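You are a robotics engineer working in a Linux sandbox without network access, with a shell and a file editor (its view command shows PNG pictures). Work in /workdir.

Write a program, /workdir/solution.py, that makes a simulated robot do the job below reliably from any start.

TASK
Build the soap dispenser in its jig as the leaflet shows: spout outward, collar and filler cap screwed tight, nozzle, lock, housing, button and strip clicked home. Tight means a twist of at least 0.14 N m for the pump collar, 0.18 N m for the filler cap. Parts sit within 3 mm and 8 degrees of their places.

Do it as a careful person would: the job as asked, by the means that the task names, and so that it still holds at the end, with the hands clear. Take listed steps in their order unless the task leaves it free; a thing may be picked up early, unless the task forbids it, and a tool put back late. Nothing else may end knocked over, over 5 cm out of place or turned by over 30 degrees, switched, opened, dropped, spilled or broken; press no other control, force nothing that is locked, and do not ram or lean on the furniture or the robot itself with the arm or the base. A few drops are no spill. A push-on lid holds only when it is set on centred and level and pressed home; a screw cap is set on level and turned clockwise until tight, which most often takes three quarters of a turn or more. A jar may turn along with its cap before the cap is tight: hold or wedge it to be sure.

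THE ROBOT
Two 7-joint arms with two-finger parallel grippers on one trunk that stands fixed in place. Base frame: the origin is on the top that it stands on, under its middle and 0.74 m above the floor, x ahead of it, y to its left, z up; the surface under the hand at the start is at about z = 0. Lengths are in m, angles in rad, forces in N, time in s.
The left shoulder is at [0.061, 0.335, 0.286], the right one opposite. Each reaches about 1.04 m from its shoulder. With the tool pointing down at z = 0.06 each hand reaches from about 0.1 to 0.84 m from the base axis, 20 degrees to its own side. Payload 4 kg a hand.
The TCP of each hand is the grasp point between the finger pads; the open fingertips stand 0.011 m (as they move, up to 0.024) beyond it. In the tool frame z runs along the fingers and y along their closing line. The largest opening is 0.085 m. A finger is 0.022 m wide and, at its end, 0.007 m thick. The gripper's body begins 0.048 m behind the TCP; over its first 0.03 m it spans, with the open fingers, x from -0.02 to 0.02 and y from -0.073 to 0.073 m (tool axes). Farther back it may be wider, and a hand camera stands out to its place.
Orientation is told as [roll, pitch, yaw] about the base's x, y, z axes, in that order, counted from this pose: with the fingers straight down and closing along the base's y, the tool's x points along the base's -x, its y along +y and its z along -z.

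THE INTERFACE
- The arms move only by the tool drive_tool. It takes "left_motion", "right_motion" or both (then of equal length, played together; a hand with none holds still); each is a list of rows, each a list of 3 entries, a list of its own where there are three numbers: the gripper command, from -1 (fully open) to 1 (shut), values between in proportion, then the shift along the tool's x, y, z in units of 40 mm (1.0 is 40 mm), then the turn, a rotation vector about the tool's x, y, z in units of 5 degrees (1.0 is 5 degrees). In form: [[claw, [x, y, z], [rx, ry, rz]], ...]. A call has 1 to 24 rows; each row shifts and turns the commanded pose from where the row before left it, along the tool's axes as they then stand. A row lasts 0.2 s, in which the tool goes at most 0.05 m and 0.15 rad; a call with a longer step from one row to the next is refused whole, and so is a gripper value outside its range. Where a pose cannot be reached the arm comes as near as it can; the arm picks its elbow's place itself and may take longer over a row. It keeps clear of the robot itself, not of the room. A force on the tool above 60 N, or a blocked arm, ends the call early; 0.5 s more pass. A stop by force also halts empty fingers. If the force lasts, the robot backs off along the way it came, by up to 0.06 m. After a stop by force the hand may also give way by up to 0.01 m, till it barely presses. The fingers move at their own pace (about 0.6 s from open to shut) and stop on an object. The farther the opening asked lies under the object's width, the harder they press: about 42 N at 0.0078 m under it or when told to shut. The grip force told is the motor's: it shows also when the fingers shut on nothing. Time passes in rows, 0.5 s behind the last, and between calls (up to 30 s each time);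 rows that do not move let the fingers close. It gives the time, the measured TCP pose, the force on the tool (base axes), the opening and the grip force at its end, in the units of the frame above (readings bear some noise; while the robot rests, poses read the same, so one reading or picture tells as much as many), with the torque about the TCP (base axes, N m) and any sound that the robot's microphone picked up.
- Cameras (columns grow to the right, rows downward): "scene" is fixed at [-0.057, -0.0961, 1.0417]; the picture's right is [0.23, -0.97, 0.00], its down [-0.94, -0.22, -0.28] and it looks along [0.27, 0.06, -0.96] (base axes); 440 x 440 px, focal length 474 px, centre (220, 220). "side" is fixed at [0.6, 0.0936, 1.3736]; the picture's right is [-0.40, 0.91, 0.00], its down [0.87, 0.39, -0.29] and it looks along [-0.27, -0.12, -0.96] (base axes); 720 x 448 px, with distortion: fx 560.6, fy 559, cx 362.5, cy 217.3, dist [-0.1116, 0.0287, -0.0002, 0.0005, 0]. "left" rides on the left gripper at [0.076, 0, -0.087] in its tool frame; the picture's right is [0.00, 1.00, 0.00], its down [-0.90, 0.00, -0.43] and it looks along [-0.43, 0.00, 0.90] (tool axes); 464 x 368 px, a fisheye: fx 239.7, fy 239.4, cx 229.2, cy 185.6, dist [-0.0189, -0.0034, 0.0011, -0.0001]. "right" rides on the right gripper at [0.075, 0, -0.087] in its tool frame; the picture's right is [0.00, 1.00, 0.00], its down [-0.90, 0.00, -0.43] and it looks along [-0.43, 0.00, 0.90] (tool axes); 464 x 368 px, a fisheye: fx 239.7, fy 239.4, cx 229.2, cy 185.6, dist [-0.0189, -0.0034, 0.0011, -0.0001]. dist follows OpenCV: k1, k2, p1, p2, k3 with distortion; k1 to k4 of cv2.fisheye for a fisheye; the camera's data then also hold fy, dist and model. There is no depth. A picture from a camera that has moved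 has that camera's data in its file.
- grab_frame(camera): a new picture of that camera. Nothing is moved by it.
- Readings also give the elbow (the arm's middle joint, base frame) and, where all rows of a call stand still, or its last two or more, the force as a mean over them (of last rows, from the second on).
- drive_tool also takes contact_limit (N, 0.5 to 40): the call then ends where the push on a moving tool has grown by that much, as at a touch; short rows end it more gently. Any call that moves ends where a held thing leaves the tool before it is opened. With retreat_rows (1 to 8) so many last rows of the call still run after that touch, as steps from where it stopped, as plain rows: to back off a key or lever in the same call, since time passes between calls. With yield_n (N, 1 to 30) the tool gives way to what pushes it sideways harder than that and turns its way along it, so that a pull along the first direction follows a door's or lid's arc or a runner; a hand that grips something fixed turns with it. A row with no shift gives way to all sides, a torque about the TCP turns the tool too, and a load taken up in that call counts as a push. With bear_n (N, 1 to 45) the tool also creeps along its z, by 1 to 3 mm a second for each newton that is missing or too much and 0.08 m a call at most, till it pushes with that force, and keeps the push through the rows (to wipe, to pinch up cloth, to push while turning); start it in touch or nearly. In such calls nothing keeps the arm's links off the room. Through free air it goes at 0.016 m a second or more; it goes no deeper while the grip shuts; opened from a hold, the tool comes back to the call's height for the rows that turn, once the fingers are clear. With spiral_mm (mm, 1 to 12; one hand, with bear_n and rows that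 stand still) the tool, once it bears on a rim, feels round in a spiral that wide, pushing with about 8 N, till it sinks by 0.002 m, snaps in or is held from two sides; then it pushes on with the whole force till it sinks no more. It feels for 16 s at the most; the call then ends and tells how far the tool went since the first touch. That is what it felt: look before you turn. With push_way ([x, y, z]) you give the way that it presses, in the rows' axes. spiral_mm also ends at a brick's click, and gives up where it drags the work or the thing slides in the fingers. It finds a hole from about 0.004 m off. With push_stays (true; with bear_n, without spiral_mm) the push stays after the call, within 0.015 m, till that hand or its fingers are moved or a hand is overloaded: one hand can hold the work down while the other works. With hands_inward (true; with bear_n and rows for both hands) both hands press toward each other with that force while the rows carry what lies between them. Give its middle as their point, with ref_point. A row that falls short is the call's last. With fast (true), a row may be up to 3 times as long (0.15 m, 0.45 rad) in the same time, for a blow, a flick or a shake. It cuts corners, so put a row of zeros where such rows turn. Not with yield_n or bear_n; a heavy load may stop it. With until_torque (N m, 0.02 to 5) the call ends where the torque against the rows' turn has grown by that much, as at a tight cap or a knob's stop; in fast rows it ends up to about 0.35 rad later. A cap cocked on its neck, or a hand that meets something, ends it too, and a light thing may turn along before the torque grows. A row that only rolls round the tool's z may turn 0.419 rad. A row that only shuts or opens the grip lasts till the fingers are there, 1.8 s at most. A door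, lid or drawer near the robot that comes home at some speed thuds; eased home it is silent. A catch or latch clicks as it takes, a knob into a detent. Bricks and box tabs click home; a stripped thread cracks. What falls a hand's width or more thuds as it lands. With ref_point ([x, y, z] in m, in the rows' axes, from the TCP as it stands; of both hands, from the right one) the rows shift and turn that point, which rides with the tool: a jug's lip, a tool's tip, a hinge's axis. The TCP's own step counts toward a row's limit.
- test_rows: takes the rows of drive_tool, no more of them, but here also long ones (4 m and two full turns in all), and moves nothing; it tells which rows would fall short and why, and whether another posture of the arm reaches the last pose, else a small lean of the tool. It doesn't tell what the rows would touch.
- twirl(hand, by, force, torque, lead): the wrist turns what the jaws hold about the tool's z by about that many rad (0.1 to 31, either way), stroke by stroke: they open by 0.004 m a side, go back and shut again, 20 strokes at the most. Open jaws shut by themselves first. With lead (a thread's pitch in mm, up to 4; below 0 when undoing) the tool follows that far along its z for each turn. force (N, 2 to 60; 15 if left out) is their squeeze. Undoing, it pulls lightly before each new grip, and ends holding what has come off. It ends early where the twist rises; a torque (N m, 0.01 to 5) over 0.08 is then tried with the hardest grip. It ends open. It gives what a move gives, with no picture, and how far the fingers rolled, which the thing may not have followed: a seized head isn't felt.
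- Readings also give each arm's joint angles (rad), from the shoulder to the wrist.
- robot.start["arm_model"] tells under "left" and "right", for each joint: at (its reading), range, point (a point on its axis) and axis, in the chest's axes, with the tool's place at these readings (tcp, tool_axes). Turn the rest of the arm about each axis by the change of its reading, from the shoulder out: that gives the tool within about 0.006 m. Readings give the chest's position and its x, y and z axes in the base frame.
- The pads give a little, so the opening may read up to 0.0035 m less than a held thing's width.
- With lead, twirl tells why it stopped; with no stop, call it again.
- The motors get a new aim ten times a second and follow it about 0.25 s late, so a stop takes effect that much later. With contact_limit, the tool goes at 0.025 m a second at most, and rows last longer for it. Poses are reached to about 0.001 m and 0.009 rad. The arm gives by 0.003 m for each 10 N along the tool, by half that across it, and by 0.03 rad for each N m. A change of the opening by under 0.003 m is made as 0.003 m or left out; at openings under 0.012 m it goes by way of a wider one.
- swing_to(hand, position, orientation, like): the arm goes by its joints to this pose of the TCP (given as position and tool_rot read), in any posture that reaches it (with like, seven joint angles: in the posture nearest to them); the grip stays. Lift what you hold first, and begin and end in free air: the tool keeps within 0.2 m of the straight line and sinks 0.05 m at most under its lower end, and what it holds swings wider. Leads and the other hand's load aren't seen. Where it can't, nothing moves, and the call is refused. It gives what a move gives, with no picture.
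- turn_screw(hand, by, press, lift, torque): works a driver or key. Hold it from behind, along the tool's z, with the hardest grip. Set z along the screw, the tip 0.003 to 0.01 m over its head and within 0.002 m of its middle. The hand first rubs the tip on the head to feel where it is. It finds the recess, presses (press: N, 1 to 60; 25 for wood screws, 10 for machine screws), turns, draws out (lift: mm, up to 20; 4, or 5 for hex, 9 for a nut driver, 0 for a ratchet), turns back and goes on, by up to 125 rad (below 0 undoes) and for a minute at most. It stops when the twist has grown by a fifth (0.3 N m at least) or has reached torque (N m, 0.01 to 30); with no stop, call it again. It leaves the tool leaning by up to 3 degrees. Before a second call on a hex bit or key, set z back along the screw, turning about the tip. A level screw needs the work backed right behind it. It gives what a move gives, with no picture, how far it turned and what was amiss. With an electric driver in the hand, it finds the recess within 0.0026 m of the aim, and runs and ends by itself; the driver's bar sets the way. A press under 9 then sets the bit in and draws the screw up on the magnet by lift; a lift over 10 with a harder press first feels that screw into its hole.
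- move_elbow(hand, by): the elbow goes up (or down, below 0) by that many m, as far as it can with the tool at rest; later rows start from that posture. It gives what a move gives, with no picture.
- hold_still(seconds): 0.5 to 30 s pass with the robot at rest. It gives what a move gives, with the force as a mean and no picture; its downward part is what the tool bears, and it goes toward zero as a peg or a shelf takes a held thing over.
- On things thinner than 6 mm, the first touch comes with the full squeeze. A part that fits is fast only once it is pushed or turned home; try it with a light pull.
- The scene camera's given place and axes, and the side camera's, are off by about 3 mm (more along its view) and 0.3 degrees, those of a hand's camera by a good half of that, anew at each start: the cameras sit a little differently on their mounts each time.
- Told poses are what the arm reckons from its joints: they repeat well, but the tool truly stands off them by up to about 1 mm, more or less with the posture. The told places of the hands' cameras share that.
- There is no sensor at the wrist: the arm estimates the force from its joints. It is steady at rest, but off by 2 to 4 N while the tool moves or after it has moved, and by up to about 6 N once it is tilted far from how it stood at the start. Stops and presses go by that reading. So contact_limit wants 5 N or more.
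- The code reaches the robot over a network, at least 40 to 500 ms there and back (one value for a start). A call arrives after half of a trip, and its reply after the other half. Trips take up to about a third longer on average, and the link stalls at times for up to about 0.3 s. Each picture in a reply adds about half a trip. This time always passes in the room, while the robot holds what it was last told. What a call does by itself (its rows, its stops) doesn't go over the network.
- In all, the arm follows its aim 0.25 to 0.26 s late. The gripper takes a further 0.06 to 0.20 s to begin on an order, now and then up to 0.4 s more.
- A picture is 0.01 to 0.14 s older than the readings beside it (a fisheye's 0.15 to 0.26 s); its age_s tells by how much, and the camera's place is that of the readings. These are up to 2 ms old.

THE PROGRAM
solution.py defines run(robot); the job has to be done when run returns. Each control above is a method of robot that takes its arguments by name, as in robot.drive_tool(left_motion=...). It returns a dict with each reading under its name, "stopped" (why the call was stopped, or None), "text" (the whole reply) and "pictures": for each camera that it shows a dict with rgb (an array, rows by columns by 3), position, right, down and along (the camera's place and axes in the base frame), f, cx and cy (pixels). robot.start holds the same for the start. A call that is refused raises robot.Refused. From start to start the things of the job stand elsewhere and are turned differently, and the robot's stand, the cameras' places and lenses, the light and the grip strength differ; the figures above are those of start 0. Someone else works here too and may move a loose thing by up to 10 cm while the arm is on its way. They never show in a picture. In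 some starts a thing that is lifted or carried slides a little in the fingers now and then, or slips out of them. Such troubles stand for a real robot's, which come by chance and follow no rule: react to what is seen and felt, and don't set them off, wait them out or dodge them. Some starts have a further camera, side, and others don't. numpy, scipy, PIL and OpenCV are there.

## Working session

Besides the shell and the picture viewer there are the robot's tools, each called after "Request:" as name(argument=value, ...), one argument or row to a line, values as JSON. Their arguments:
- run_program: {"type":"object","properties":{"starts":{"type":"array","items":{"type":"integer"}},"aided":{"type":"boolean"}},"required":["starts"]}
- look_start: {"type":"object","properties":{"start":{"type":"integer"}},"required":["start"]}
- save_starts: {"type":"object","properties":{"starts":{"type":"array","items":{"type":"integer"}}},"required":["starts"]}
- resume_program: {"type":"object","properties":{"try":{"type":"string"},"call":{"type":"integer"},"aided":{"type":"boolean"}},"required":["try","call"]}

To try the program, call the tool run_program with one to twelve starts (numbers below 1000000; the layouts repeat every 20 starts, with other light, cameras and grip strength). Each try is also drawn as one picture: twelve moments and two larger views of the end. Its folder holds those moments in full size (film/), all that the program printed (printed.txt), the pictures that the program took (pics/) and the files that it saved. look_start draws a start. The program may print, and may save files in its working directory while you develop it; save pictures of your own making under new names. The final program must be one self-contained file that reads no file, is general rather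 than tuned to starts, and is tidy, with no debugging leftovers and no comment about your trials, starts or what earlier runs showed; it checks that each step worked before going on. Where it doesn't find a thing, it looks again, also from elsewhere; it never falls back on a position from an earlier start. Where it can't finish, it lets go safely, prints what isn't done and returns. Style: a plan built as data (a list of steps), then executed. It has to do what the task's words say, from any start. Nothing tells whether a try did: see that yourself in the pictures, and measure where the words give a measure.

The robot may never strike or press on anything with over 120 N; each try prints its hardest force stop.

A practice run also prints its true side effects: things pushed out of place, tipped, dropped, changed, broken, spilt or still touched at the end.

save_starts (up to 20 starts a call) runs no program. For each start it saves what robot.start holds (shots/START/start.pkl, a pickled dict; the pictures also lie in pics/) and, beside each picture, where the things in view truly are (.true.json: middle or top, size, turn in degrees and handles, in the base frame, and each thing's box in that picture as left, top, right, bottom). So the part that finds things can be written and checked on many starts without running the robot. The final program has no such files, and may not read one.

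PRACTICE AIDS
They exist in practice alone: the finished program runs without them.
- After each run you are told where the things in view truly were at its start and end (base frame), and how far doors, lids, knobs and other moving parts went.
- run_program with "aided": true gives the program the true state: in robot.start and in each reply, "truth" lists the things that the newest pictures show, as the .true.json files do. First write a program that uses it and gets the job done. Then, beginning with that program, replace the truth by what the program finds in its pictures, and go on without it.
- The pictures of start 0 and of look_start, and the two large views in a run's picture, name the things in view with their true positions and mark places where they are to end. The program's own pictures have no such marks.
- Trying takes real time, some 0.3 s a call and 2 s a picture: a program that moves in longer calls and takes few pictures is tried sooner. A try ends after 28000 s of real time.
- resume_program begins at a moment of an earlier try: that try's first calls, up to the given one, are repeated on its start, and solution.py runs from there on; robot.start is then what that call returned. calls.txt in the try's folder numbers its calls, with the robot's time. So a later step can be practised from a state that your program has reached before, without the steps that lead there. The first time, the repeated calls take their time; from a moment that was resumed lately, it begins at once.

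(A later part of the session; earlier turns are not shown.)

```bash
cd /workdir && ls && ls src dev runs | head -120 && wc -l src/*.py
```

```text
__pycache__
build.sh
dev
pics
runs
shots
solution.py
src
start0
dev:
aid.py
avg.py
base.py
cam.py
data.py
e1.py
e2.py
e3.py
e4.py
e5.py
e6.py
e7.py
e8.py
e9.py
fitdev.py
fitjig.py
fitjig2.py
hooks.py
jigs.txt
kin.py
lib6.py
m18.pkl
mock.py
mover.py
moves.py
refine.py
sheet.py
shots.py
slides.py
solids.py
stats.py
t18.py
testfind.py
truth.py
truthpose.py
vis.py

runs:
002_start0
003_start0
004_start0
005_start1
006_start18
007_start18
008_start18
009_start18
010_start18
011_start18
012_start18
013_start18
014_start18
015_start18
016_start18
017_start18
018_start102
018_start105
018_start110
018_start113
019_start1
019_start17
019_start18
019_start7
020_start1
020_start10
020_start11
020_start12
020_start13
020_start2
020_start3
020_start4
020_start5
020_start6
020_start8
020_start9
021_start20
021_start25
021_start26
021_start28
021_start29
021_start33
021_start34
021_start35
021_start36
021_start37
021_start38
021_start39

src:
a_geometry.py
b_arm.py
c_drive.py
d_shapes.py
e_camera.py
f_parts.py
g_bench.py
h_find.py
i_move.py
j_grip.py
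k_scout.py
l_work.py
m_plan.py
  100 src/a_geometry.py
  153 src/b_arm.py
  122 src/c_drive.py
  128 src/d_shapes.py
  199 src/e_camera.py
   74 src/f_parts.py
   38 src/g_bench.py
  261 src/h_find.py
  136 src/i_move.py
  156 src/j_grip.py
  167 src/k_scout.py
  217 src/l_work.py
   31 src/m_plan.py
 1782 total
```

```bash
cd /workdir && for d in runs/021_start*; do echo $d; tail -n 4 $d/log.txt | cut -c1-300; done | head -70
```

```text
runs/021_start20
46/12/93 travel left swing 22 z 0.115 0.43 [0.48 0.41 0.43] 90.0 [ 0.92  0.67  0.    1.61 -0.    0.87 -2.05] [-0.19  0.28  0.    1.13 -0.    1.73  1.76]
48/12/107 travel right swing 15 z 0.43 0.115 [ 0.366 -0.07   0.11 ] 10.0 [-0.18  0.28  0.02  1.13 -0.    1.73  1.77] [ 0.7   0.48  0.    1.94 -0.    0.73  2.61]
61/16/133 calib [-0.84 -0.46 -6.84] [ 0.767 -0.798 -0.379] sup 0.7233 tilt [ 1.2  -0.19] [365.91 -68.39  -0.  ] [ 0.059 -0.196  0.001] -0.0526 -0.0513
61/16/133 travel left swing 16 z 0.43 0.16 [ 0.296 -0.068  0.16 ] 180.0 [-0.22  0.28 -0.04  1.13  0.01  1.73  1.75] [ 1.04  0.51 -0.    1.68  0.    0.95 -1.04]
runs/021_start25
46/12/94 travel left swing 22 z 0.115 0.43 [0.48 0.41 0.43] 90.0 [ 1.    0.43  0.04  2.07 -0.02  0.64 -2.08] [-0.19  0.28  0.    1.13 -0.    1.73  1.76]
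48/12/108 travel right swing 15 z 0.43 0.2 [0.266 0.03  0.11 ] 10.0 [-0.18  0.28  0.01  1.13 -0.    1.73  1.76] [ 1.05  0.36 -0.    1.78  0.    1.    2.27]
61/16/132 calib [-1.37  1.32 -2.21] [1.67 1.19 0.57] sup 0.692 tilt [-0.764  0.187] [266.09  29.29  -0.  ] [ 0.009 -0.317  0.001] -0.0794 -0.0921
61/16/132 travel left swing 16 z 0.43 0.16 [0.196 0.029 0.16 ] 180.0 [-0.22  0.28 -0.05  1.13  0.01  1.72  1.75] [ 1.15  0.26  0.    2.1  -0.    0.78 -1.15]
runs/021_start26
46/12/93 travel left swing 22 z 0.115 0.43 [0.48 0.41 0.43] 90.0 [ 1.06  0.49  0.04  1.93 -0.02  0.72 -2.14] [-0.19  0.28  0.    1.13 -0.    1.73  1.76]
48/12/107 travel right swing 16 z 0.43 0.115 [ 0.267 -0.02   0.11 ] 10.0 [-0.19  0.28  0.01  1.13 -0.    1.73  1.76] [ 0.98  0.43 -0.    2.03  0.    0.68  2.33]
61/16/133 calib [0.011 0.3   0.933] [1.15 2.15 1.03] sup 0.7164 tilt [-0.99 -2.71] [267.47 -20.84  -0.  ] [ 0.022 -0.25   0.001] 0.2512 0.2354
61/16/133 travel left swing 17 z 0.43 0.16 [ 0.197 -0.021  0.16 ] 180.0 [-0.22  0.28 -0.04  1.14  0.01  1.72  1.75] [ 1.2   0.35  0.    1.96 -0.    0.83 -1.2 ]
runs/021_start28
46/12/93 travel left swing 22 z 0.115 0.43 [0.48 0.41 0.43] 90.0 [ 0.96  0.55  0.02  1.84 -0.02  0.75 -2.06] [-0.19  0.28  0.    1.13 -0.    1.73  1.76]
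48/12/107 travel right swing 15 z 0.43 0.115 [ 0.315 -0.02   0.11 ] 10.0 [-0.19  0.28  0.    1.13 -0.    1.73  1.76] [ 0.88  0.48  0.    1.94 -0.    0.73  2.43]
61/16/132 calib [-0.53  1.13 -1.58] [0.276 0.07  0.033] sup 0.6536 tilt [-0.625 -0.614] [314.86 -21.18  -0.  ] [ 0.    -0.249  0.001] -0.0726 -0.0885
61/16/132 travel left swing 16 z 0.43 0.16 [ 0.245 -0.021  0.16 ] 180.0 [-0.22  0.28 -0.04  1.13  0.01  1.73  1.76] [ 1.09  0.39  0.    1.9  -0.    0.86 -1.09]
runs/021_start29
46/12/96 travel left swing 22 z 0.115 0.43 [0.48 0.41 0.43] 90.0 [ 0.9   0.48  0.04  1.97 -0.03  0.7  -1.97] [-0.19  0.28  0.    1.13 -0.    1.73  1.76]
48/12/110 travel right swing 16 z 0.43 0.115 [0.316 0.029 0.11 ] 10.0 [-0.18  0.28  0.01  1.13  0.    1.72  1.76] [ 0.95  0.54 -0.    1.81  0.    0.79  2.36]
61/16/137 calib [-2.5   0.64  0.44] [1.58 1.4  0.67] sup 0.6917 tilt [-1.01 -4.07] [315.12  29.04  -0.  ] [ 0.056 -0.277  0.001] 0.0983 0.0795
61/16/137 travel left swing 15 z 0.43 0.16 [0.245 0.029 0.16 ] 180.0 [-0.23  0.28 -0.05  1.13  0.01  1.73  1.74] [ 1.02  0.3  -0.    2.03  0.    0.81 -1.02]
runs/021_start33
45/12/91 travel left swing 22 z 0.1114 0.43 [0.48 0.41 0.43] 90.0 [ 0.62  0.54  0.02  1.83 -0.02  0.77 -1.72] [-0.19  0.28  0.    1.13 -0.    1.73  1.76]
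46/12/102 travel right swing 17 z 0.43 0.115 [0.416 0.08  0.11 ] 10.0 [-0.18  0.28  0.02  1.13 -0.    1.73  1.76] [ 0.86  0.73  0.    1.43 -0.    0.98  2.46]
59/16/127 calib [0.09 1.7  2.94] [-2.16  0.63  0.3 ] sup 0.7307 tilt [-0.99  2.6 ] [415.74  79.54  -0.  ] [-0.015 -0.284  0.001] -0.0845 -0.0892
59/16/127 travel left swing 13 z 0.43 0.16 [0.346 0.08  0.16 ] 180.0 [-0.22  0.28 -0.06  1.13  0.02  1.73  1.75] [ 0.72  0.36 -0.    1.95  0.    0.84 -0.72]
runs/021_start34
46/12/92 travel left swing 22 z 0.115 0.43 [0.48 0.41 0.43] 90.0 [ 0.63  0.55  0.04  1.83 -0.02  0.76 -1.72] [-0.19  0.28  0.    1.13 -0.    1.73  1.76]
48/12/104 travel right swing 17 z 0.43 0.115 [0.416 0.081 0.11 ] 10.0 [-0.19  0.28  0.01  1.14 -0.01  1.72  1.76] [ 0.86  0.73  0.    1.42 -0.    0.98  2.46]
61/16/129 calib [ 0.21  1.59 -4.47] [-2.86  3.39  1.62] sup 0.7472 tilt [-1.98 -1.76] [415.72  80.9   -0.  ] [ 0.016 -0.301  0.001] -0.0766 -0.0935
61/16/129 travel left swing 13 z 0.43 0.16 [0.346 0.081 0.16 ] 180.0 [-0.22  0.28 -0.05  1.13  0.02  1.73  1.75] [ 0.72  0.35  0.    1.95 -0.    0.84 -0.72]
runs/021_start35
46/12/100 travel left swing 22 z 0.115 0.43 [0.48 0.41 0.43] 90.0 [ 0.71  0.47  0.04  1.97 -0.03  0.7  -1.79] [-0.19  0.28  0.    1.13 -0.    1.73  1.76]
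48/12/114 travel right swing 17 z 0.43 0.115 [0.366 0.08  0.11 ] 10.0 [-0.18  0.28  0.02  1.13 -0.01  1.73  1.76] [ 0.93  0.67 -0.    1.55  0.    0.92  2.39]
61/16/141 calib [ 1.28 -0.3  -0.37] [-0.56  2.43  1.16] sup 0.7099 tilt [-1.95 -2.6 ] [365.96  81.4   -0.  ] [ 0.054 -0.234  0.001] -0.1437 -0.1319
61/16/141 travel left swing 13 z 0.43 0.16 [0.296 0.081 0.16 ] 180.0 [-0.22  0.28 -0.04  1.13  0.01  1.73  1.75] [ 0.81  0.28 -0.    2.06  0.    0.8  -0.81]
runs/021_start36
46/12/92 travel left swing 22 z 0.115 0.43 [0.48 0.41 0.43] 90.0 [ 0.79  0.66  0.03  1.61 -0.02  0.87 -1.88] [-0.19  0.28  0.    1.13 -0.    1.73  1.76]
48/12/106 travel right swing 15 z 0.43 0.115 [ 0.416 -0.019  0.11 ] 10.0 [-0.19  0.28  0.    1.13 -0.    1.72  1.77] [ 0.72  0.6   0.    1.7  -0.    0.84  2.6 ]
61/16/130 calib [-0.34 -2.04 -2.42] [-4.08 -0.59 -0.28] sup 0.7272 tilt [-0.132 -0.254] [416.86 -19.36  -0.  ] [ 0.032 -0.257  0.001] -0.0215 -0.0206
61/16/130 travel left swing 15 z 0.43 0.16 [ 0.347 -0.019  0.16 ] 180.0 [-0.21  0.28 -0.02  1.13  0.    1.73  1.76] [ 0.88  0.49 -0.    1.71  0.    0.93 -0.88]
runs/021_start37
46/12/85 travel left swing 22 z 0.115 0.43 [0.48 0.41 0.43] 90.0 [ 0.63  0.54  0.04  1.84 -0.03  0.75 -1.71] [-0.19  0.28  0.    1.13 -0.    1.73  1.76]
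48/12/98 travel right swing 17 z 0.43 0.115 [0.416 0.08  0.11 ] 10.0 [-0.18  0.28  0.    1.13  0.    1.72  1.76] [ 0.86  0.73  0.    1.43 -0.    0.98  2.46]
61/16/122 calib [-0.004  0.862 -0.864] [-2.33  1.78  0.85] sup 0.6892 tilt [ 0.47 -3.4 ] [415.26  80.74  -0.  ] [ 0.016 -0.25   0.001] -0.0118 -0.0234
61/16/122 travel left swing 13 z 0.43 0.16 [0.345 0.081 0.16 ] 180.0 [-0.22  0.28 -0.04  1.14  0.01  1.72  1.75] [ 0.72  0.35 -0.    1.95  0.    0.83 -0.72]
runs/021_start38
46/12/105 travel left swing 22 z 0.115 0.43 [0.48 0.41 0.43] 90.0 [ 0.79  0.53  0.03  1.86 -0.02  0.75 -1.87] [-0.19  0.28  0.    1.13 -0.    1.73  1.76]
48/12/119 travel right swing 16 z 0.43 0.115 [0.363 0.031 0.11 ] 10.0 [-0.18  0.28  0.01  1.13 -0.    1.73  1.76] [ 0.87  0.6  -0.    1.7   0.    0.84  2.44]
61/16/148 calib [ 0.46  1.72 -0.64] [3.33 3.18 1.52] sup 0.743 tilt [-1.29 -2.87] [367.49  29.98  -0.  ] [ 0.028 -0.271  0.001] -0.0563 -0.065
61/16/148 travel left swing 14 z 0.43 0.16 [0.297 0.03  0.16 ] 180.0 [-0.21  0.28 -0.03  1.13  0.01  1.73  1.75] [ 0.9   0.36  0.    1.94 -0.    0.84 -0.9 ]
runs/021_start39
46/12/95 travel left swing 22 z 0.115 0.43 [0.48 0.41 0.43] 90.0 [ 0.78  0.66  0.02  1.6  -0.02  0.88 -1.89] [-0.19  0.28  0.    1.13 -0.    1.73  1.76]
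48/12/108 travel right swing 15 z 0.43 0.115 [ 0.416 -0.02   0.11 ] 10.0 [-0.18  0.29  0.01  1.12 -0.    1.74  1.76] [ 0.72  0.6   0.    1.7  -0.    0.84  2.6 ]
61/16/133 calib [0.77 1.71 2.02] [ 0.44 -1.69 -0.81] sup 0.7128 tilt [ 0.99 -4.12] [415.72 -19.52  -0.  ] [ 0.038 -0.246  0.001] 0.2542 0.241
61/16/133 travel left swing 15 z 0.43 0.16 [ 0.346 -0.02   0.16 ] 180.0 [-0.21  0.28 -0.03  1.13  0.01  1.73  1.76] [ 0.89  0.49 -0.    1.72  0.    0.93 -0.89]
```

```bash
cd /workdir && cat src/a_geometry.py src/b_arm.py src/c_drive.py src/d_shapes.py
```

```text
"""Builds the soap dispenser in its jig, in the order of the leaflet."""
from dataclasses import dataclass, field
from functools import cached_property, lru_cache
from itertools import product

import cv2
import numpy as np
from scipy.optimize import linear_sum_assignment
from scipy.spatial.transform import Rotation

MM = 0.001
DEG = np.pi / 180
UP = np.array([0.0, 0.0, 1.0])
DOWN_FRAME = np.diag([-1.0, 1.0, -1.0])


class Trouble(Exception):
    """A step did not work out."""


def first(option):
    return option[0]


# ---------------------------------------------------------------- geometry

def rot_x(a):
    c, s = np.cos(a), np.sin(a)
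    return np.array([[1.0, 0, 0], [0, c, -s], [0, s, c]])


def rot_y(a):
    c, s = np.cos(a), np.sin(a)
    return np.array([[c, 0, s], [0, 1.0, 0], [-s, 0, c]])


def rot_z(a):
    c, s = np.cos(a), np.sin(a)
    return np.array([[c, -s, 0], [s, c, 0], [0, 0, 1.0]])


def rot_about(vector):
    return cv2.Rodrigues(np.asarray(vector, float))[0]


def turn_vector(matrix):
    return Rotation.from_matrix(matrix).as_rotvec()


def wrap(angle, period=2 * np.pi):
    return (angle + period / 2) % period - period / 2


def length(v):
    return np.linalg.norm(v, axis=-1)


def unit(v):
    return v / (length(v)[..., None] + 1e-12)


class Pose:
    """A rigid frame; poses compose with @, and calling one maps points out of it."""

    def __init__(self, p=(0, 0, 0), R=None):
        self.p = np.array(p, float)
        self.R = np.eye(3) if R is None else np.array(R, float)

    def __matmul__(self, other):
        return Pose(self(other.p), self.R @ other.R)

    def __call__(self, points):
        return np.asarray(points, float) @ self.R.T + self.p

    def inv(self):
        return Pose(-self.p @ self.R, self.R.T)

    def moved(self, shift):
        return Pose(self.p + shift, self.R)

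    def raised(self, height):
        return self.moved(UP * height)

    def at_least(self, height):
        return self.raised(max(0.0, height - self.p[2]))

    def towards(self, other, share):
        turn = rot_about(turn_vector(self.R.T @ other.R) * share)
        return Pose(self.p + (other.p - self.p) * share, self.R @ turn)

    @property
    def yaw(self):
        return np.arctan2(-self.R[0, 1], self.R[1, 1])


def pointing_down(yaw, lean=0.0):
    """Tool axes for fingers that point down, leant about their closing line."""
    return rot_z(yaw) @ rot_y(lean) @ DOWN_FRAME


# ---------------------------------------------------------------- the arms and the room

SIDES = {"left": 1.0, "right": -1.0}
SHOULDER = np.array([0.06, 0.33, 0.2857])
UPPER_ARM, FOREARM, HAND = 0.4209, 0.3145, 0.3095
JOINT_LOW = np.array([-3.05, -2.19, -3.05, 0.25, -3.05, -2.04, -3.05])
JOINT_HIGH = np.array([3.05, 2.19, 3.05, 2.53, 3.05, 2.04, 3.05])
JOINT_MARGIN = np.array([0.2, 0.2, 0.2, 0.04, 0.2, 0.1, 0.2])
FULL_OPENING = 0.085
TURN_STEP = 0.14


def other_hand(hand):
    return "left" if hand == "right" else "right"


def forward(hand, q):
    """The tool's pose and the places of shoulder, elbow and wrist. The arms are mirror images."""
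    mirror = np.diag([1, SIDES[hand], 1])
    upper = rot_z(-q[0]) @ rot_y(q[1])
    fore = upper @ rot_z(q[2]) @ rot_y(q[3])
    elbow = SHOULDER + upper[:, 2] * UPPER_ARM
    wrist = elbow + fore[:, 2] * FOREARM
    tool = fore @ rot_z(q[4]) @ rot_y(q[5]) @ rot_z(q[6] + np.pi)
    return (Pose(mirror @ (wrist + tool[:, 2] * HAND), mirror @ tool @ mirror),
            np.array([SHOULDER, elbow, wrist]) @ mirror)


def inverse(hand, pose, swivel):
    """Joint angles for a pose, with the elbow swung outward by swivel; None if out of range."""
    mirror = np.diag([1, SIDES[hand], 1])
    tool = mirror @ pose.R @ mirror
    reach = mirror @ pose.p - tool[:, 2] * HAND - SHOULDER
    span = length(reach)
    bend = (span ** 2 - UPPER_ARM ** 2 - FOREARM ** 2) / (2 * UPPER_ARM * FOREARM)
    if abs(bend) > 1:
        return None
    way = reach / span
    out = unit(np.array([-way[1], way[0], 0]))
    over = unit(UP - way * way[2])
    along = (UPPER_ARM ** 2 - FOREARM ** 2 + span ** 2) / (2 * span)
    elbow = way * along + np.sqrt(UPPER_ARM ** 2 - along ** 2) * (over * np.cos(swivel) + out * np.sin(swivel))
    sign = 1.0 if elbow[:2] @ way[:2] >= 0 else -1.0
    q1, q2 = -np.arctan2(sign * elbow[1], sign * elbow[0]), sign * np.arccos(elbow[2] / UPPER_ARM)
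    upper = rot_z(-q1) @ rot_y(q2)
    fore = upper.T @ (reach - elbow)
    q3, q4 = np.arctan2(fore[1], fore[0]), np.arccos(bend)
    wrist = (upper @ rot_z(q3) @ rot_y(q4)).T @ tool
    sign = 1.0 if wrist[0, 2] > -abs(wrist[1, 2]) else -1.0
    q5, q6 = np.arctan2(sign * wrist[1, 2], sign * wrist[0, 2]), sign * np.arccos(np.clip(wrist[2, 2], -1, 1))
    roll = (rot_z(q5) @ rot_y(q6)).T @ wrist
    q = np.array([q1, q2, q3, q4, q5, q6, wrap(np.arctan2(roll[1, 0], roll[0, 0]) - np.pi)])
    return q if np.all((q > JOINT_LOW + JOINT_MARGIN) & (q < JOINT_HIGH - JOINT_MARGIN)) else None


def tip_depth(opening):
    """How far the fingertips stand beyond the TCP."""
    return 0.011 + 0.05715 * (np.sqrt(1 - (opening / 0.1143 - 0.103) ** 2) - 0.767)


def lattice(x, y, z, gap):
    axes = [np.linspace(a, b, max(2, int(np.ceil((b - a) / gap)) + 1)) for a, b in (x, y, z)]
    return np.stack(np.meshgrid(*axes), -1).reshape(-1, 3)


@lru_cache(maxsize=64)
def hand_shape(opening):
    """Points on the fingers, and on the rest of the hand, in the tool frame."""
    y, tip = opening / 2, tip_depth(opening)
    finger = np.vstack([lattice((-0.011, 0.011), (y, y + 0.007), (tip - 0.038, tip), 0.0056),
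                        lattice((-0.007, 0.007), (y + 0.012, y + 0.013), (tip - 0.038, tip - 0.007), 0.008)])
    link = np.vstack([lattice((-0.018, 0.018), (y, y + 0.031), (tip - 0.056, tip - 0.044), 0.016),
                      lattice((-0.02, 0.02), (0.0, 0.072), (-0.095, -0.062), 0.02)])
    body = np.vstack([link, link * [1, -1, 1],
                      lattice((-0.056, 0.04), (-0.036, 0.036), (-0.16, -0.085), 0.026),
                      lattice((0.06, 0.09), (-0.02, 0.02), (-0.115, -0.086), 0.02),
                      lattice((0.09, 0.1), (-0.02, 0.02), (-0.115, -0.1), 0.02),
                      lattice((0.04, 0.088), (-0.046, 0.046), (-0.2, -0.157), 0.031),
                      lattice((-0.04, 0.04), (-0.04, 0.04), (-0.34, -0.19), 0.04)])
    return np.vstack([finger, finger * [1, -1, 1]]), body


def limb_points(joints):
    shares = np.linspace(0, 1, 7)[:, None]
    return np.vstack([joints[0] + shares[3:] * (joints[1] - joints[0]),
                      joints[1] + shares * (joints[2] - joints[1])])


@dataclass
class Block:
    """An obstacle: a box whose upright edges may be rounded."""
    pose: Pose
    half: tuple
    radius: float = 0.0


def upright_block(x, y, z, radius=0.0):
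    low, high = np.array([x, y, z], float).T
    return Block(Pose((low + high) / 2), (high - low) / 2, radius)


def arm_blocks(hand, q):
    tool, joints = forward(hand, q)
    blocks = [Block(tool @ Pose((0.02, 0, -0.16)), (0.082, 0.075, 0.185))]
    for a, b in zip(joints, joints[1:]):
        z = unit(b - a)
        x = unit(np.cross(z, [0.1, 1, 0]))
        blocks.append(Block(Pose((a + b) / 2, np.stack([x, np.cross(z, x), z], 1)),
                            (0.06, 0.06, length(b - a) / 2 + 0.05), 0.06))
    return blocks


class Room:
    """Distances to a set of blocks."""

    def __init__(self, blocks):
        self.centres = np.array([b.pose.p for b in blocks])
        self.axes = np.array([b.pose.R for b in blocks])
        self.radii = np.array([b.radius for b in blocks])
        self.cores = np.array([b.half for b in blocks]) - self.radii[:, None] * [1, 1, 0]

    def gap(self, points):
        q = np.abs((points[None] - self.centres[:, None]) @ self.axes) - self.cores[:, None]
        side = (np.hypot(np.maximum(q[..., 0], 0), np.maximum(q[..., 1], 0))
                + np.minimum(np.maximum(q[..., 0], q[..., 1]), 0) - self.radii[:, None])
        return (np.hypot(np.maximum(side, 0), np.maximum(q[..., 2], 0))
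                + np.minimum(np.maximum(side, q[..., 2]), 0)).min()

    def hand_gaps(self, tool, opening):
        return [self.gap(tool(points)) for points in hand_shape(round(opening, 3))]

    def posture(self, hand, poses):
        """The joint angles for each pose, if one posture of the arm serves them all."""
        for swivel in (0.0, 0.35, -0.35, 0.7, -0.7):
            qs = [inverse(hand, pose, swivel) for pose in poses]
            if any(q is None for q in qs) or np.ptp(qs, axis=0).max() > 1.2:
                continue
            if all(self.gap(limb_points(forward(hand, q)[1])) > 0.075 for q in qs):
                return qs
        return None


def joint_path(hand, start, goal, q_start, q_goal, step):
    """Poses from start to goal as an even turn of all joints gives them, but at an even climb."""
    def pose_at(share):
        tool = forward(hand, q_start + share * (q_goal - q_start))[0]
        tool.p[2] = start.p[2] + share * (goal.p[2] - start.p[2])
        return tool

    poses = [pose_at(share) for share in np.linspace(0, 1, 9)]
    pace = max(max(length(b.p - a.p) / step, length(turn_vector(a.R.T @ b.R)) / TURN_STEP)
               for a, b in zip(poses, poses[1:]))
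    return [pose_at(share) for share in np.linspace(0, 1, int(8.4 * pace) + 2)[1:-1]] + [goal]


# ---------------------------------------------------------------- driving

STILL = [0.0, 0.0, 0.0]


class Slipped(Trouble):
    """The part has left the fingers."""


class OutOfReach(Trouble):
    """The arm could not follow its rows."""


class Arm:
    """One arm: keeps its commanded pose and turns poses into rows."""

    def __init__(self, rig, hand):
        self.rig, self.hand = rig, hand
        self.claw = -1.0
        self.aim = self.pose
        self.mount = Pose()
        self.load = None
        self.clicked = False

    def reading(self, name):
        return self.rig.readings[f"{self.hand}_{name}"]

    @property
    def pose(self):
        turn = Rotation.from_euler("xyz", self.reading("tool_rot")).as_matrix()
        return Pose(self.reading("position"), turn @ DOWN_FRAME)

    @property
    def joints(self):
        return np.array(self.reading("joint angles"))

    @property
    def width(self):
        return self.reading("width")

    @property
    def force(self):
        return np.array(self.reading("wrist_force"))

    def grips(self, width):
        """Whether the fingers press on something of about this width."""
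        return self.reading("gripper_force") > 0.5 and abs(self.width - width) < 0.0028

    def rows(self, path, step, turn_step=TURN_STEP):
        rows = []
        for start, goal in zip([self.aim] + path, path):
            turn = turn_vector(start.R.T @ goal.R)
            n = max(1, int(np.ceil(max(length(goal.p - start.p) / step, length(turn) / turn_step))))
            shift = (goal.p - start.p) / n
            rows += [[self.claw, ((start.R @ rot_about(turn * i / n)).T @ shift / 0.04).tolist(),
                      (turn / n / (5 * DEG)).tolist()] for i in range(n)]
        return rows

    def drive(self, rows, goal, **options):
        for done in range(0, len(rows), 24):
            reply = self.rig.call("drive_tool", **{f"{self.hand}_motion": rows[done:done + 24]}, **options)
            self.clicked |= "snap" in reply["text"]
            self.check(reply)
            if "out of reach" in reply["text"]:
                self.aim = self.pose
                raise OutOfReach(f"the {self.hand} arm fell short")
        self.aim = goal

    def check(self, reply):
        if reply["stopped"]:
            self.aim = self.pose
            if "left the tool" in reply["stopped"]:
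                raise Slipped("it slipped in the fingers")
            raise Trouble(f"the {self.hand} arm was stopped: {reply['stopped']}")

    def go(self, *path, step=0.04, **options):
        """Goes straight from pose to pose, by so much a row."""
        goal = path[-1]
        if len(path) > 1 or not (np.allclose(goal.p, self.aim.p) and np.allclose(goal.R, self.aim.R)):
            self.drive(self.rows(list(path), step, 1.06 * TURN_STEP), goal, **options)

    def in_reach(self, path):
        waypoints = path[::-1 - len(path) // 20][::-1]
        reply = self.rig.call("test_rows", **{f"{self.hand}_motion": self.rows(waypoints, 9.0, 9.0)})
        return "every row is in reach" in reply["text"]

    def swing(self, goal, joints):
        angles = Rotation.from_matrix(goal.R @ DOWN_FRAME).as_euler("xyz")
        self.check(self.rig.call("swing_to", hand=self.hand, position=goal.p.tolist(),
                                 orientation=angles.tolist(), like=joints.tolist()))
        self.aim = goal

    def jaws(self, opening):
        self.claw = float(np.clip(1 - 2 * opening / FULL_OPENING, -1, 1))
        self.drive([[self.claw, STILL, STILL]], self.aim)

    def rest(self):
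        self.rig.call("hold_still", seconds=0.5)

    def look(self):
        self.rest()
        picture = self.rig.call("grab_frame", camera=self.hand)["pictures"][self.hand]
        return View(picture, self.pose, self.width, self.mount)


class Rig:
    """The robot with its newest readings."""

    def __init__(self, robot):
        self.robot = robot
        self.readings = dict(robot.start)
        self.arms = {hand: Arm(self, hand) for hand in SIDES}

    def call(self, control, **arguments):
        try:
            reply = getattr(self.robot, control)(**arguments)
        except self.robot.Refused as refusal:
            raise Trouble(f"{control} was refused: {refusal}") from None
        self.readings.update(reply)
        return reply


# ---------------------------------------------------------------- shapes

CORNERS = np.array([(1, 1), (-1, 1), (-1, -1), (1, -1)])


class Solid:
    """A section of (radius, height) corners, in mm, swept round an axis or round a rectangle."""
    GRAIN = 0.1 * MM

    def __init__(self, section, at=(0, 0, 0), box=None, turn=None):
        self.section = np.array(section, float) * MM
        self.pose = Pose(np.array(at, float) * MM, turn)
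        self.box = None if box is None else np.array(box, float) * MM
        half = self.section[:, 0].max() + (np.zeros(2) if box is None else self.box)
        self.low = np.r_[-half, self.section[:, 1].min()]
        self.high = np.r_[half, self.section[:, 1].max()]

    @cached_property
    def filled(self):
        """The section as a raster, drawn in a little so that the solid does not hide its own surface."""
        cells = np.round((self.section - [0, self.low[2]]) / self.GRAIN).astype(np.int32) + [0, 4]
        cells[cells[:, 0] == 0, 0] = -9
        filled = np.zeros(cells.max(0)[::-1] + 4, np.uint8)
        cv2.fillPoly(filled, [cells], 1)
        return cv2.erode(filled, np.ones((5, 5), np.uint8)) > 0

    def contains(self, points):
        x, y, z = np.moveaxis(points, -1, 0)
        radius = np.hypot(x, y) if self.box is None else np.maximum(abs(x) - self.box[0], abs(y) - self.box[1])
        rows, columns = self.filled.shape
        return self.filled[np.clip((z - self.low[2]) / self.GRAIN + 4.5, 0, rows - 1).astype(int),
                           np.clip(radius / self.GRAIN + 0.5, 0, columns - 1).astype(int)]

    def hides(self, points, eye):
        way = eye - points + 1e-9
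        a, b = (self.low - points) / way, (self.high - points) / way
        enter, leave = np.minimum(a, b).max(1).clip(0, 1), np.maximum(a, b).min(1).clip(0, 1)
        hit = enter < leave
        shares = enter[hit, None] + (leave - enter)[hit, None] * np.linspace(0, 1, 40) ** 1.5
        hit[hit] = self.contains(points[hit, None] + shares[..., None] * way[hit, None]).any(1)
        return hit

    def ring(self, radius, height, count=20):
        if self.box is not None:
            return np.c_[CORNERS * (self.box + radius), np.full(4, height)]
        angles = np.arange(count) * 2 * np.pi / count
        return np.stack([radius * np.cos(angles), radius * np.sin(angles), np.full(count, height)], 1)

    def bands(self):
        """The lower and upper ring of each stretch of the outer wall."""
        return [self.pose([self.ring(*a), self.ring(*b)])
                for a, b in zip(self.section, self.section[1:]) if b[1] > a[1]]

    def edges(self, eye, gap):
        """Points on the creases, and on the outline as seen from eye, with their directions."""
        found = []

        def line(a, b):
            count = int(length(b - a) / gap + 0.3)
            shares = (np.arange(count)[:, None] + 0.5) / max(count, 1)
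            found.append((a + shares * (b - a), np.tile(unit(b - a), (count, 1))))

        for (r, z), (r2, z2) in zip(self.section, np.roll(self.section, -1, 0)):
            if r == 0:
                continue
            if self.box is not None:
                here, there = self.ring(r, z), self.ring(r2, z2)
                for k in range(4):
                    line(here[k], here[k - 1])
                    if z != z2:
                        line(here[k], there[k])
                continue
            points = self.ring(r, z, max(10, int(2 * np.pi * r / gap)))
            found.append((points, unit(np.cross(UP, points))))
            cosine = (r + (eye[2] - z) * (r2 - r) / (z2 - z)) / length(eye[:2]) if z2 > z else 1.0
            for side in (-1, 1) if abs(cosine) < 1 else ():
                out = rot_z(np.arctan2(eye[1], eye[0]) + side * np.arccos(cosine))[:, 0]
                line(out * r + UP * z, out * r2 + UP * z2)
        return np.vstack([f[0] for f in found]), np.vstack([f[1] for f in found])


def post(radius, low, high, bore=0.0, **where):
    return Solid([(bore, low), (radius, low), (radius, high), (bore, high)], **where)


def brick(half_x, half_y, low, high, at=(0, 0, 0), turn=None):
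    least = min(half_x, half_y)
    return post(least, low, high, at=at, box=(half_x - least, half_y - least), turn=turn)


class Shape:
    """Solids that move together."""

    def __init__(self, *solids):
        self.solids = solids
        self.bands = [band for solid in solids for band in solid.bands()]
        self.points = np.vstack([band.reshape(-1, 3) for band in self.bands])
        self.breaks = np.cumsum([band.size // 3 for band in self.bands])[:-1]
        self.low, self.high = self.points.min(0), self.points.max(0)
        self.middle = (self.low + self.high) / 2

    @cached_property
    def faces(self):
        """Polygons that enclose the shape, with points along their sides, as a fisheye bends them."""
        faces = []
        for band in self.bands:
            low, high = band[:, ::1 + band.shape[1] // 20]
            faces += [low, high] + [np.array([low[k - 1], low[k], high[k], high[k - 1]]) for k in range(len(low))]
        return [np.linspace(face, np.roll(face, -1, 0), 8, False, axis=1).reshape(-1, 3) for face in faces]

    def hides(self, points, eye):
        frames = [solid.pose.inv() for solid in self.solids]
        return np.any([solid.hides(frame(points), frame(eye)) for solid, frame in zip(self.solids, frames)], 0)

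    def edges(self, eye, gap):
        found = [(solid.pose, *solid.edges(solid.pose.inv()(eye), gap)) for solid in self.solids]
        return np.vstack([pose(p) for pose, p, _ in found]), np.vstack([t @ pose.R.T for pose, _, t in found])


def finger_shape(opening):
    """What the hand's own camera sees of the hand, in the tool frame."""
    y, tip = opening / 2 / MM, tip_depth(opening) / MM
    pieces = [(11, 3.6, tip - 38, tip, y + 3.6), (7.5, 3.5, tip - 38, tip - 6, y + 10.2),
              (14, 12, tip - 62, tip - 37, y + 11), (19, 40, tip - 75, tip - 48, y + 37)]
    return Shape(brick(38, 45, -100, -72),
                 *[brick(dx, dy, low, high, (0, side * at, 0)) for dx, dy, low, high, at in pieces for side in (-1, 1)])
```

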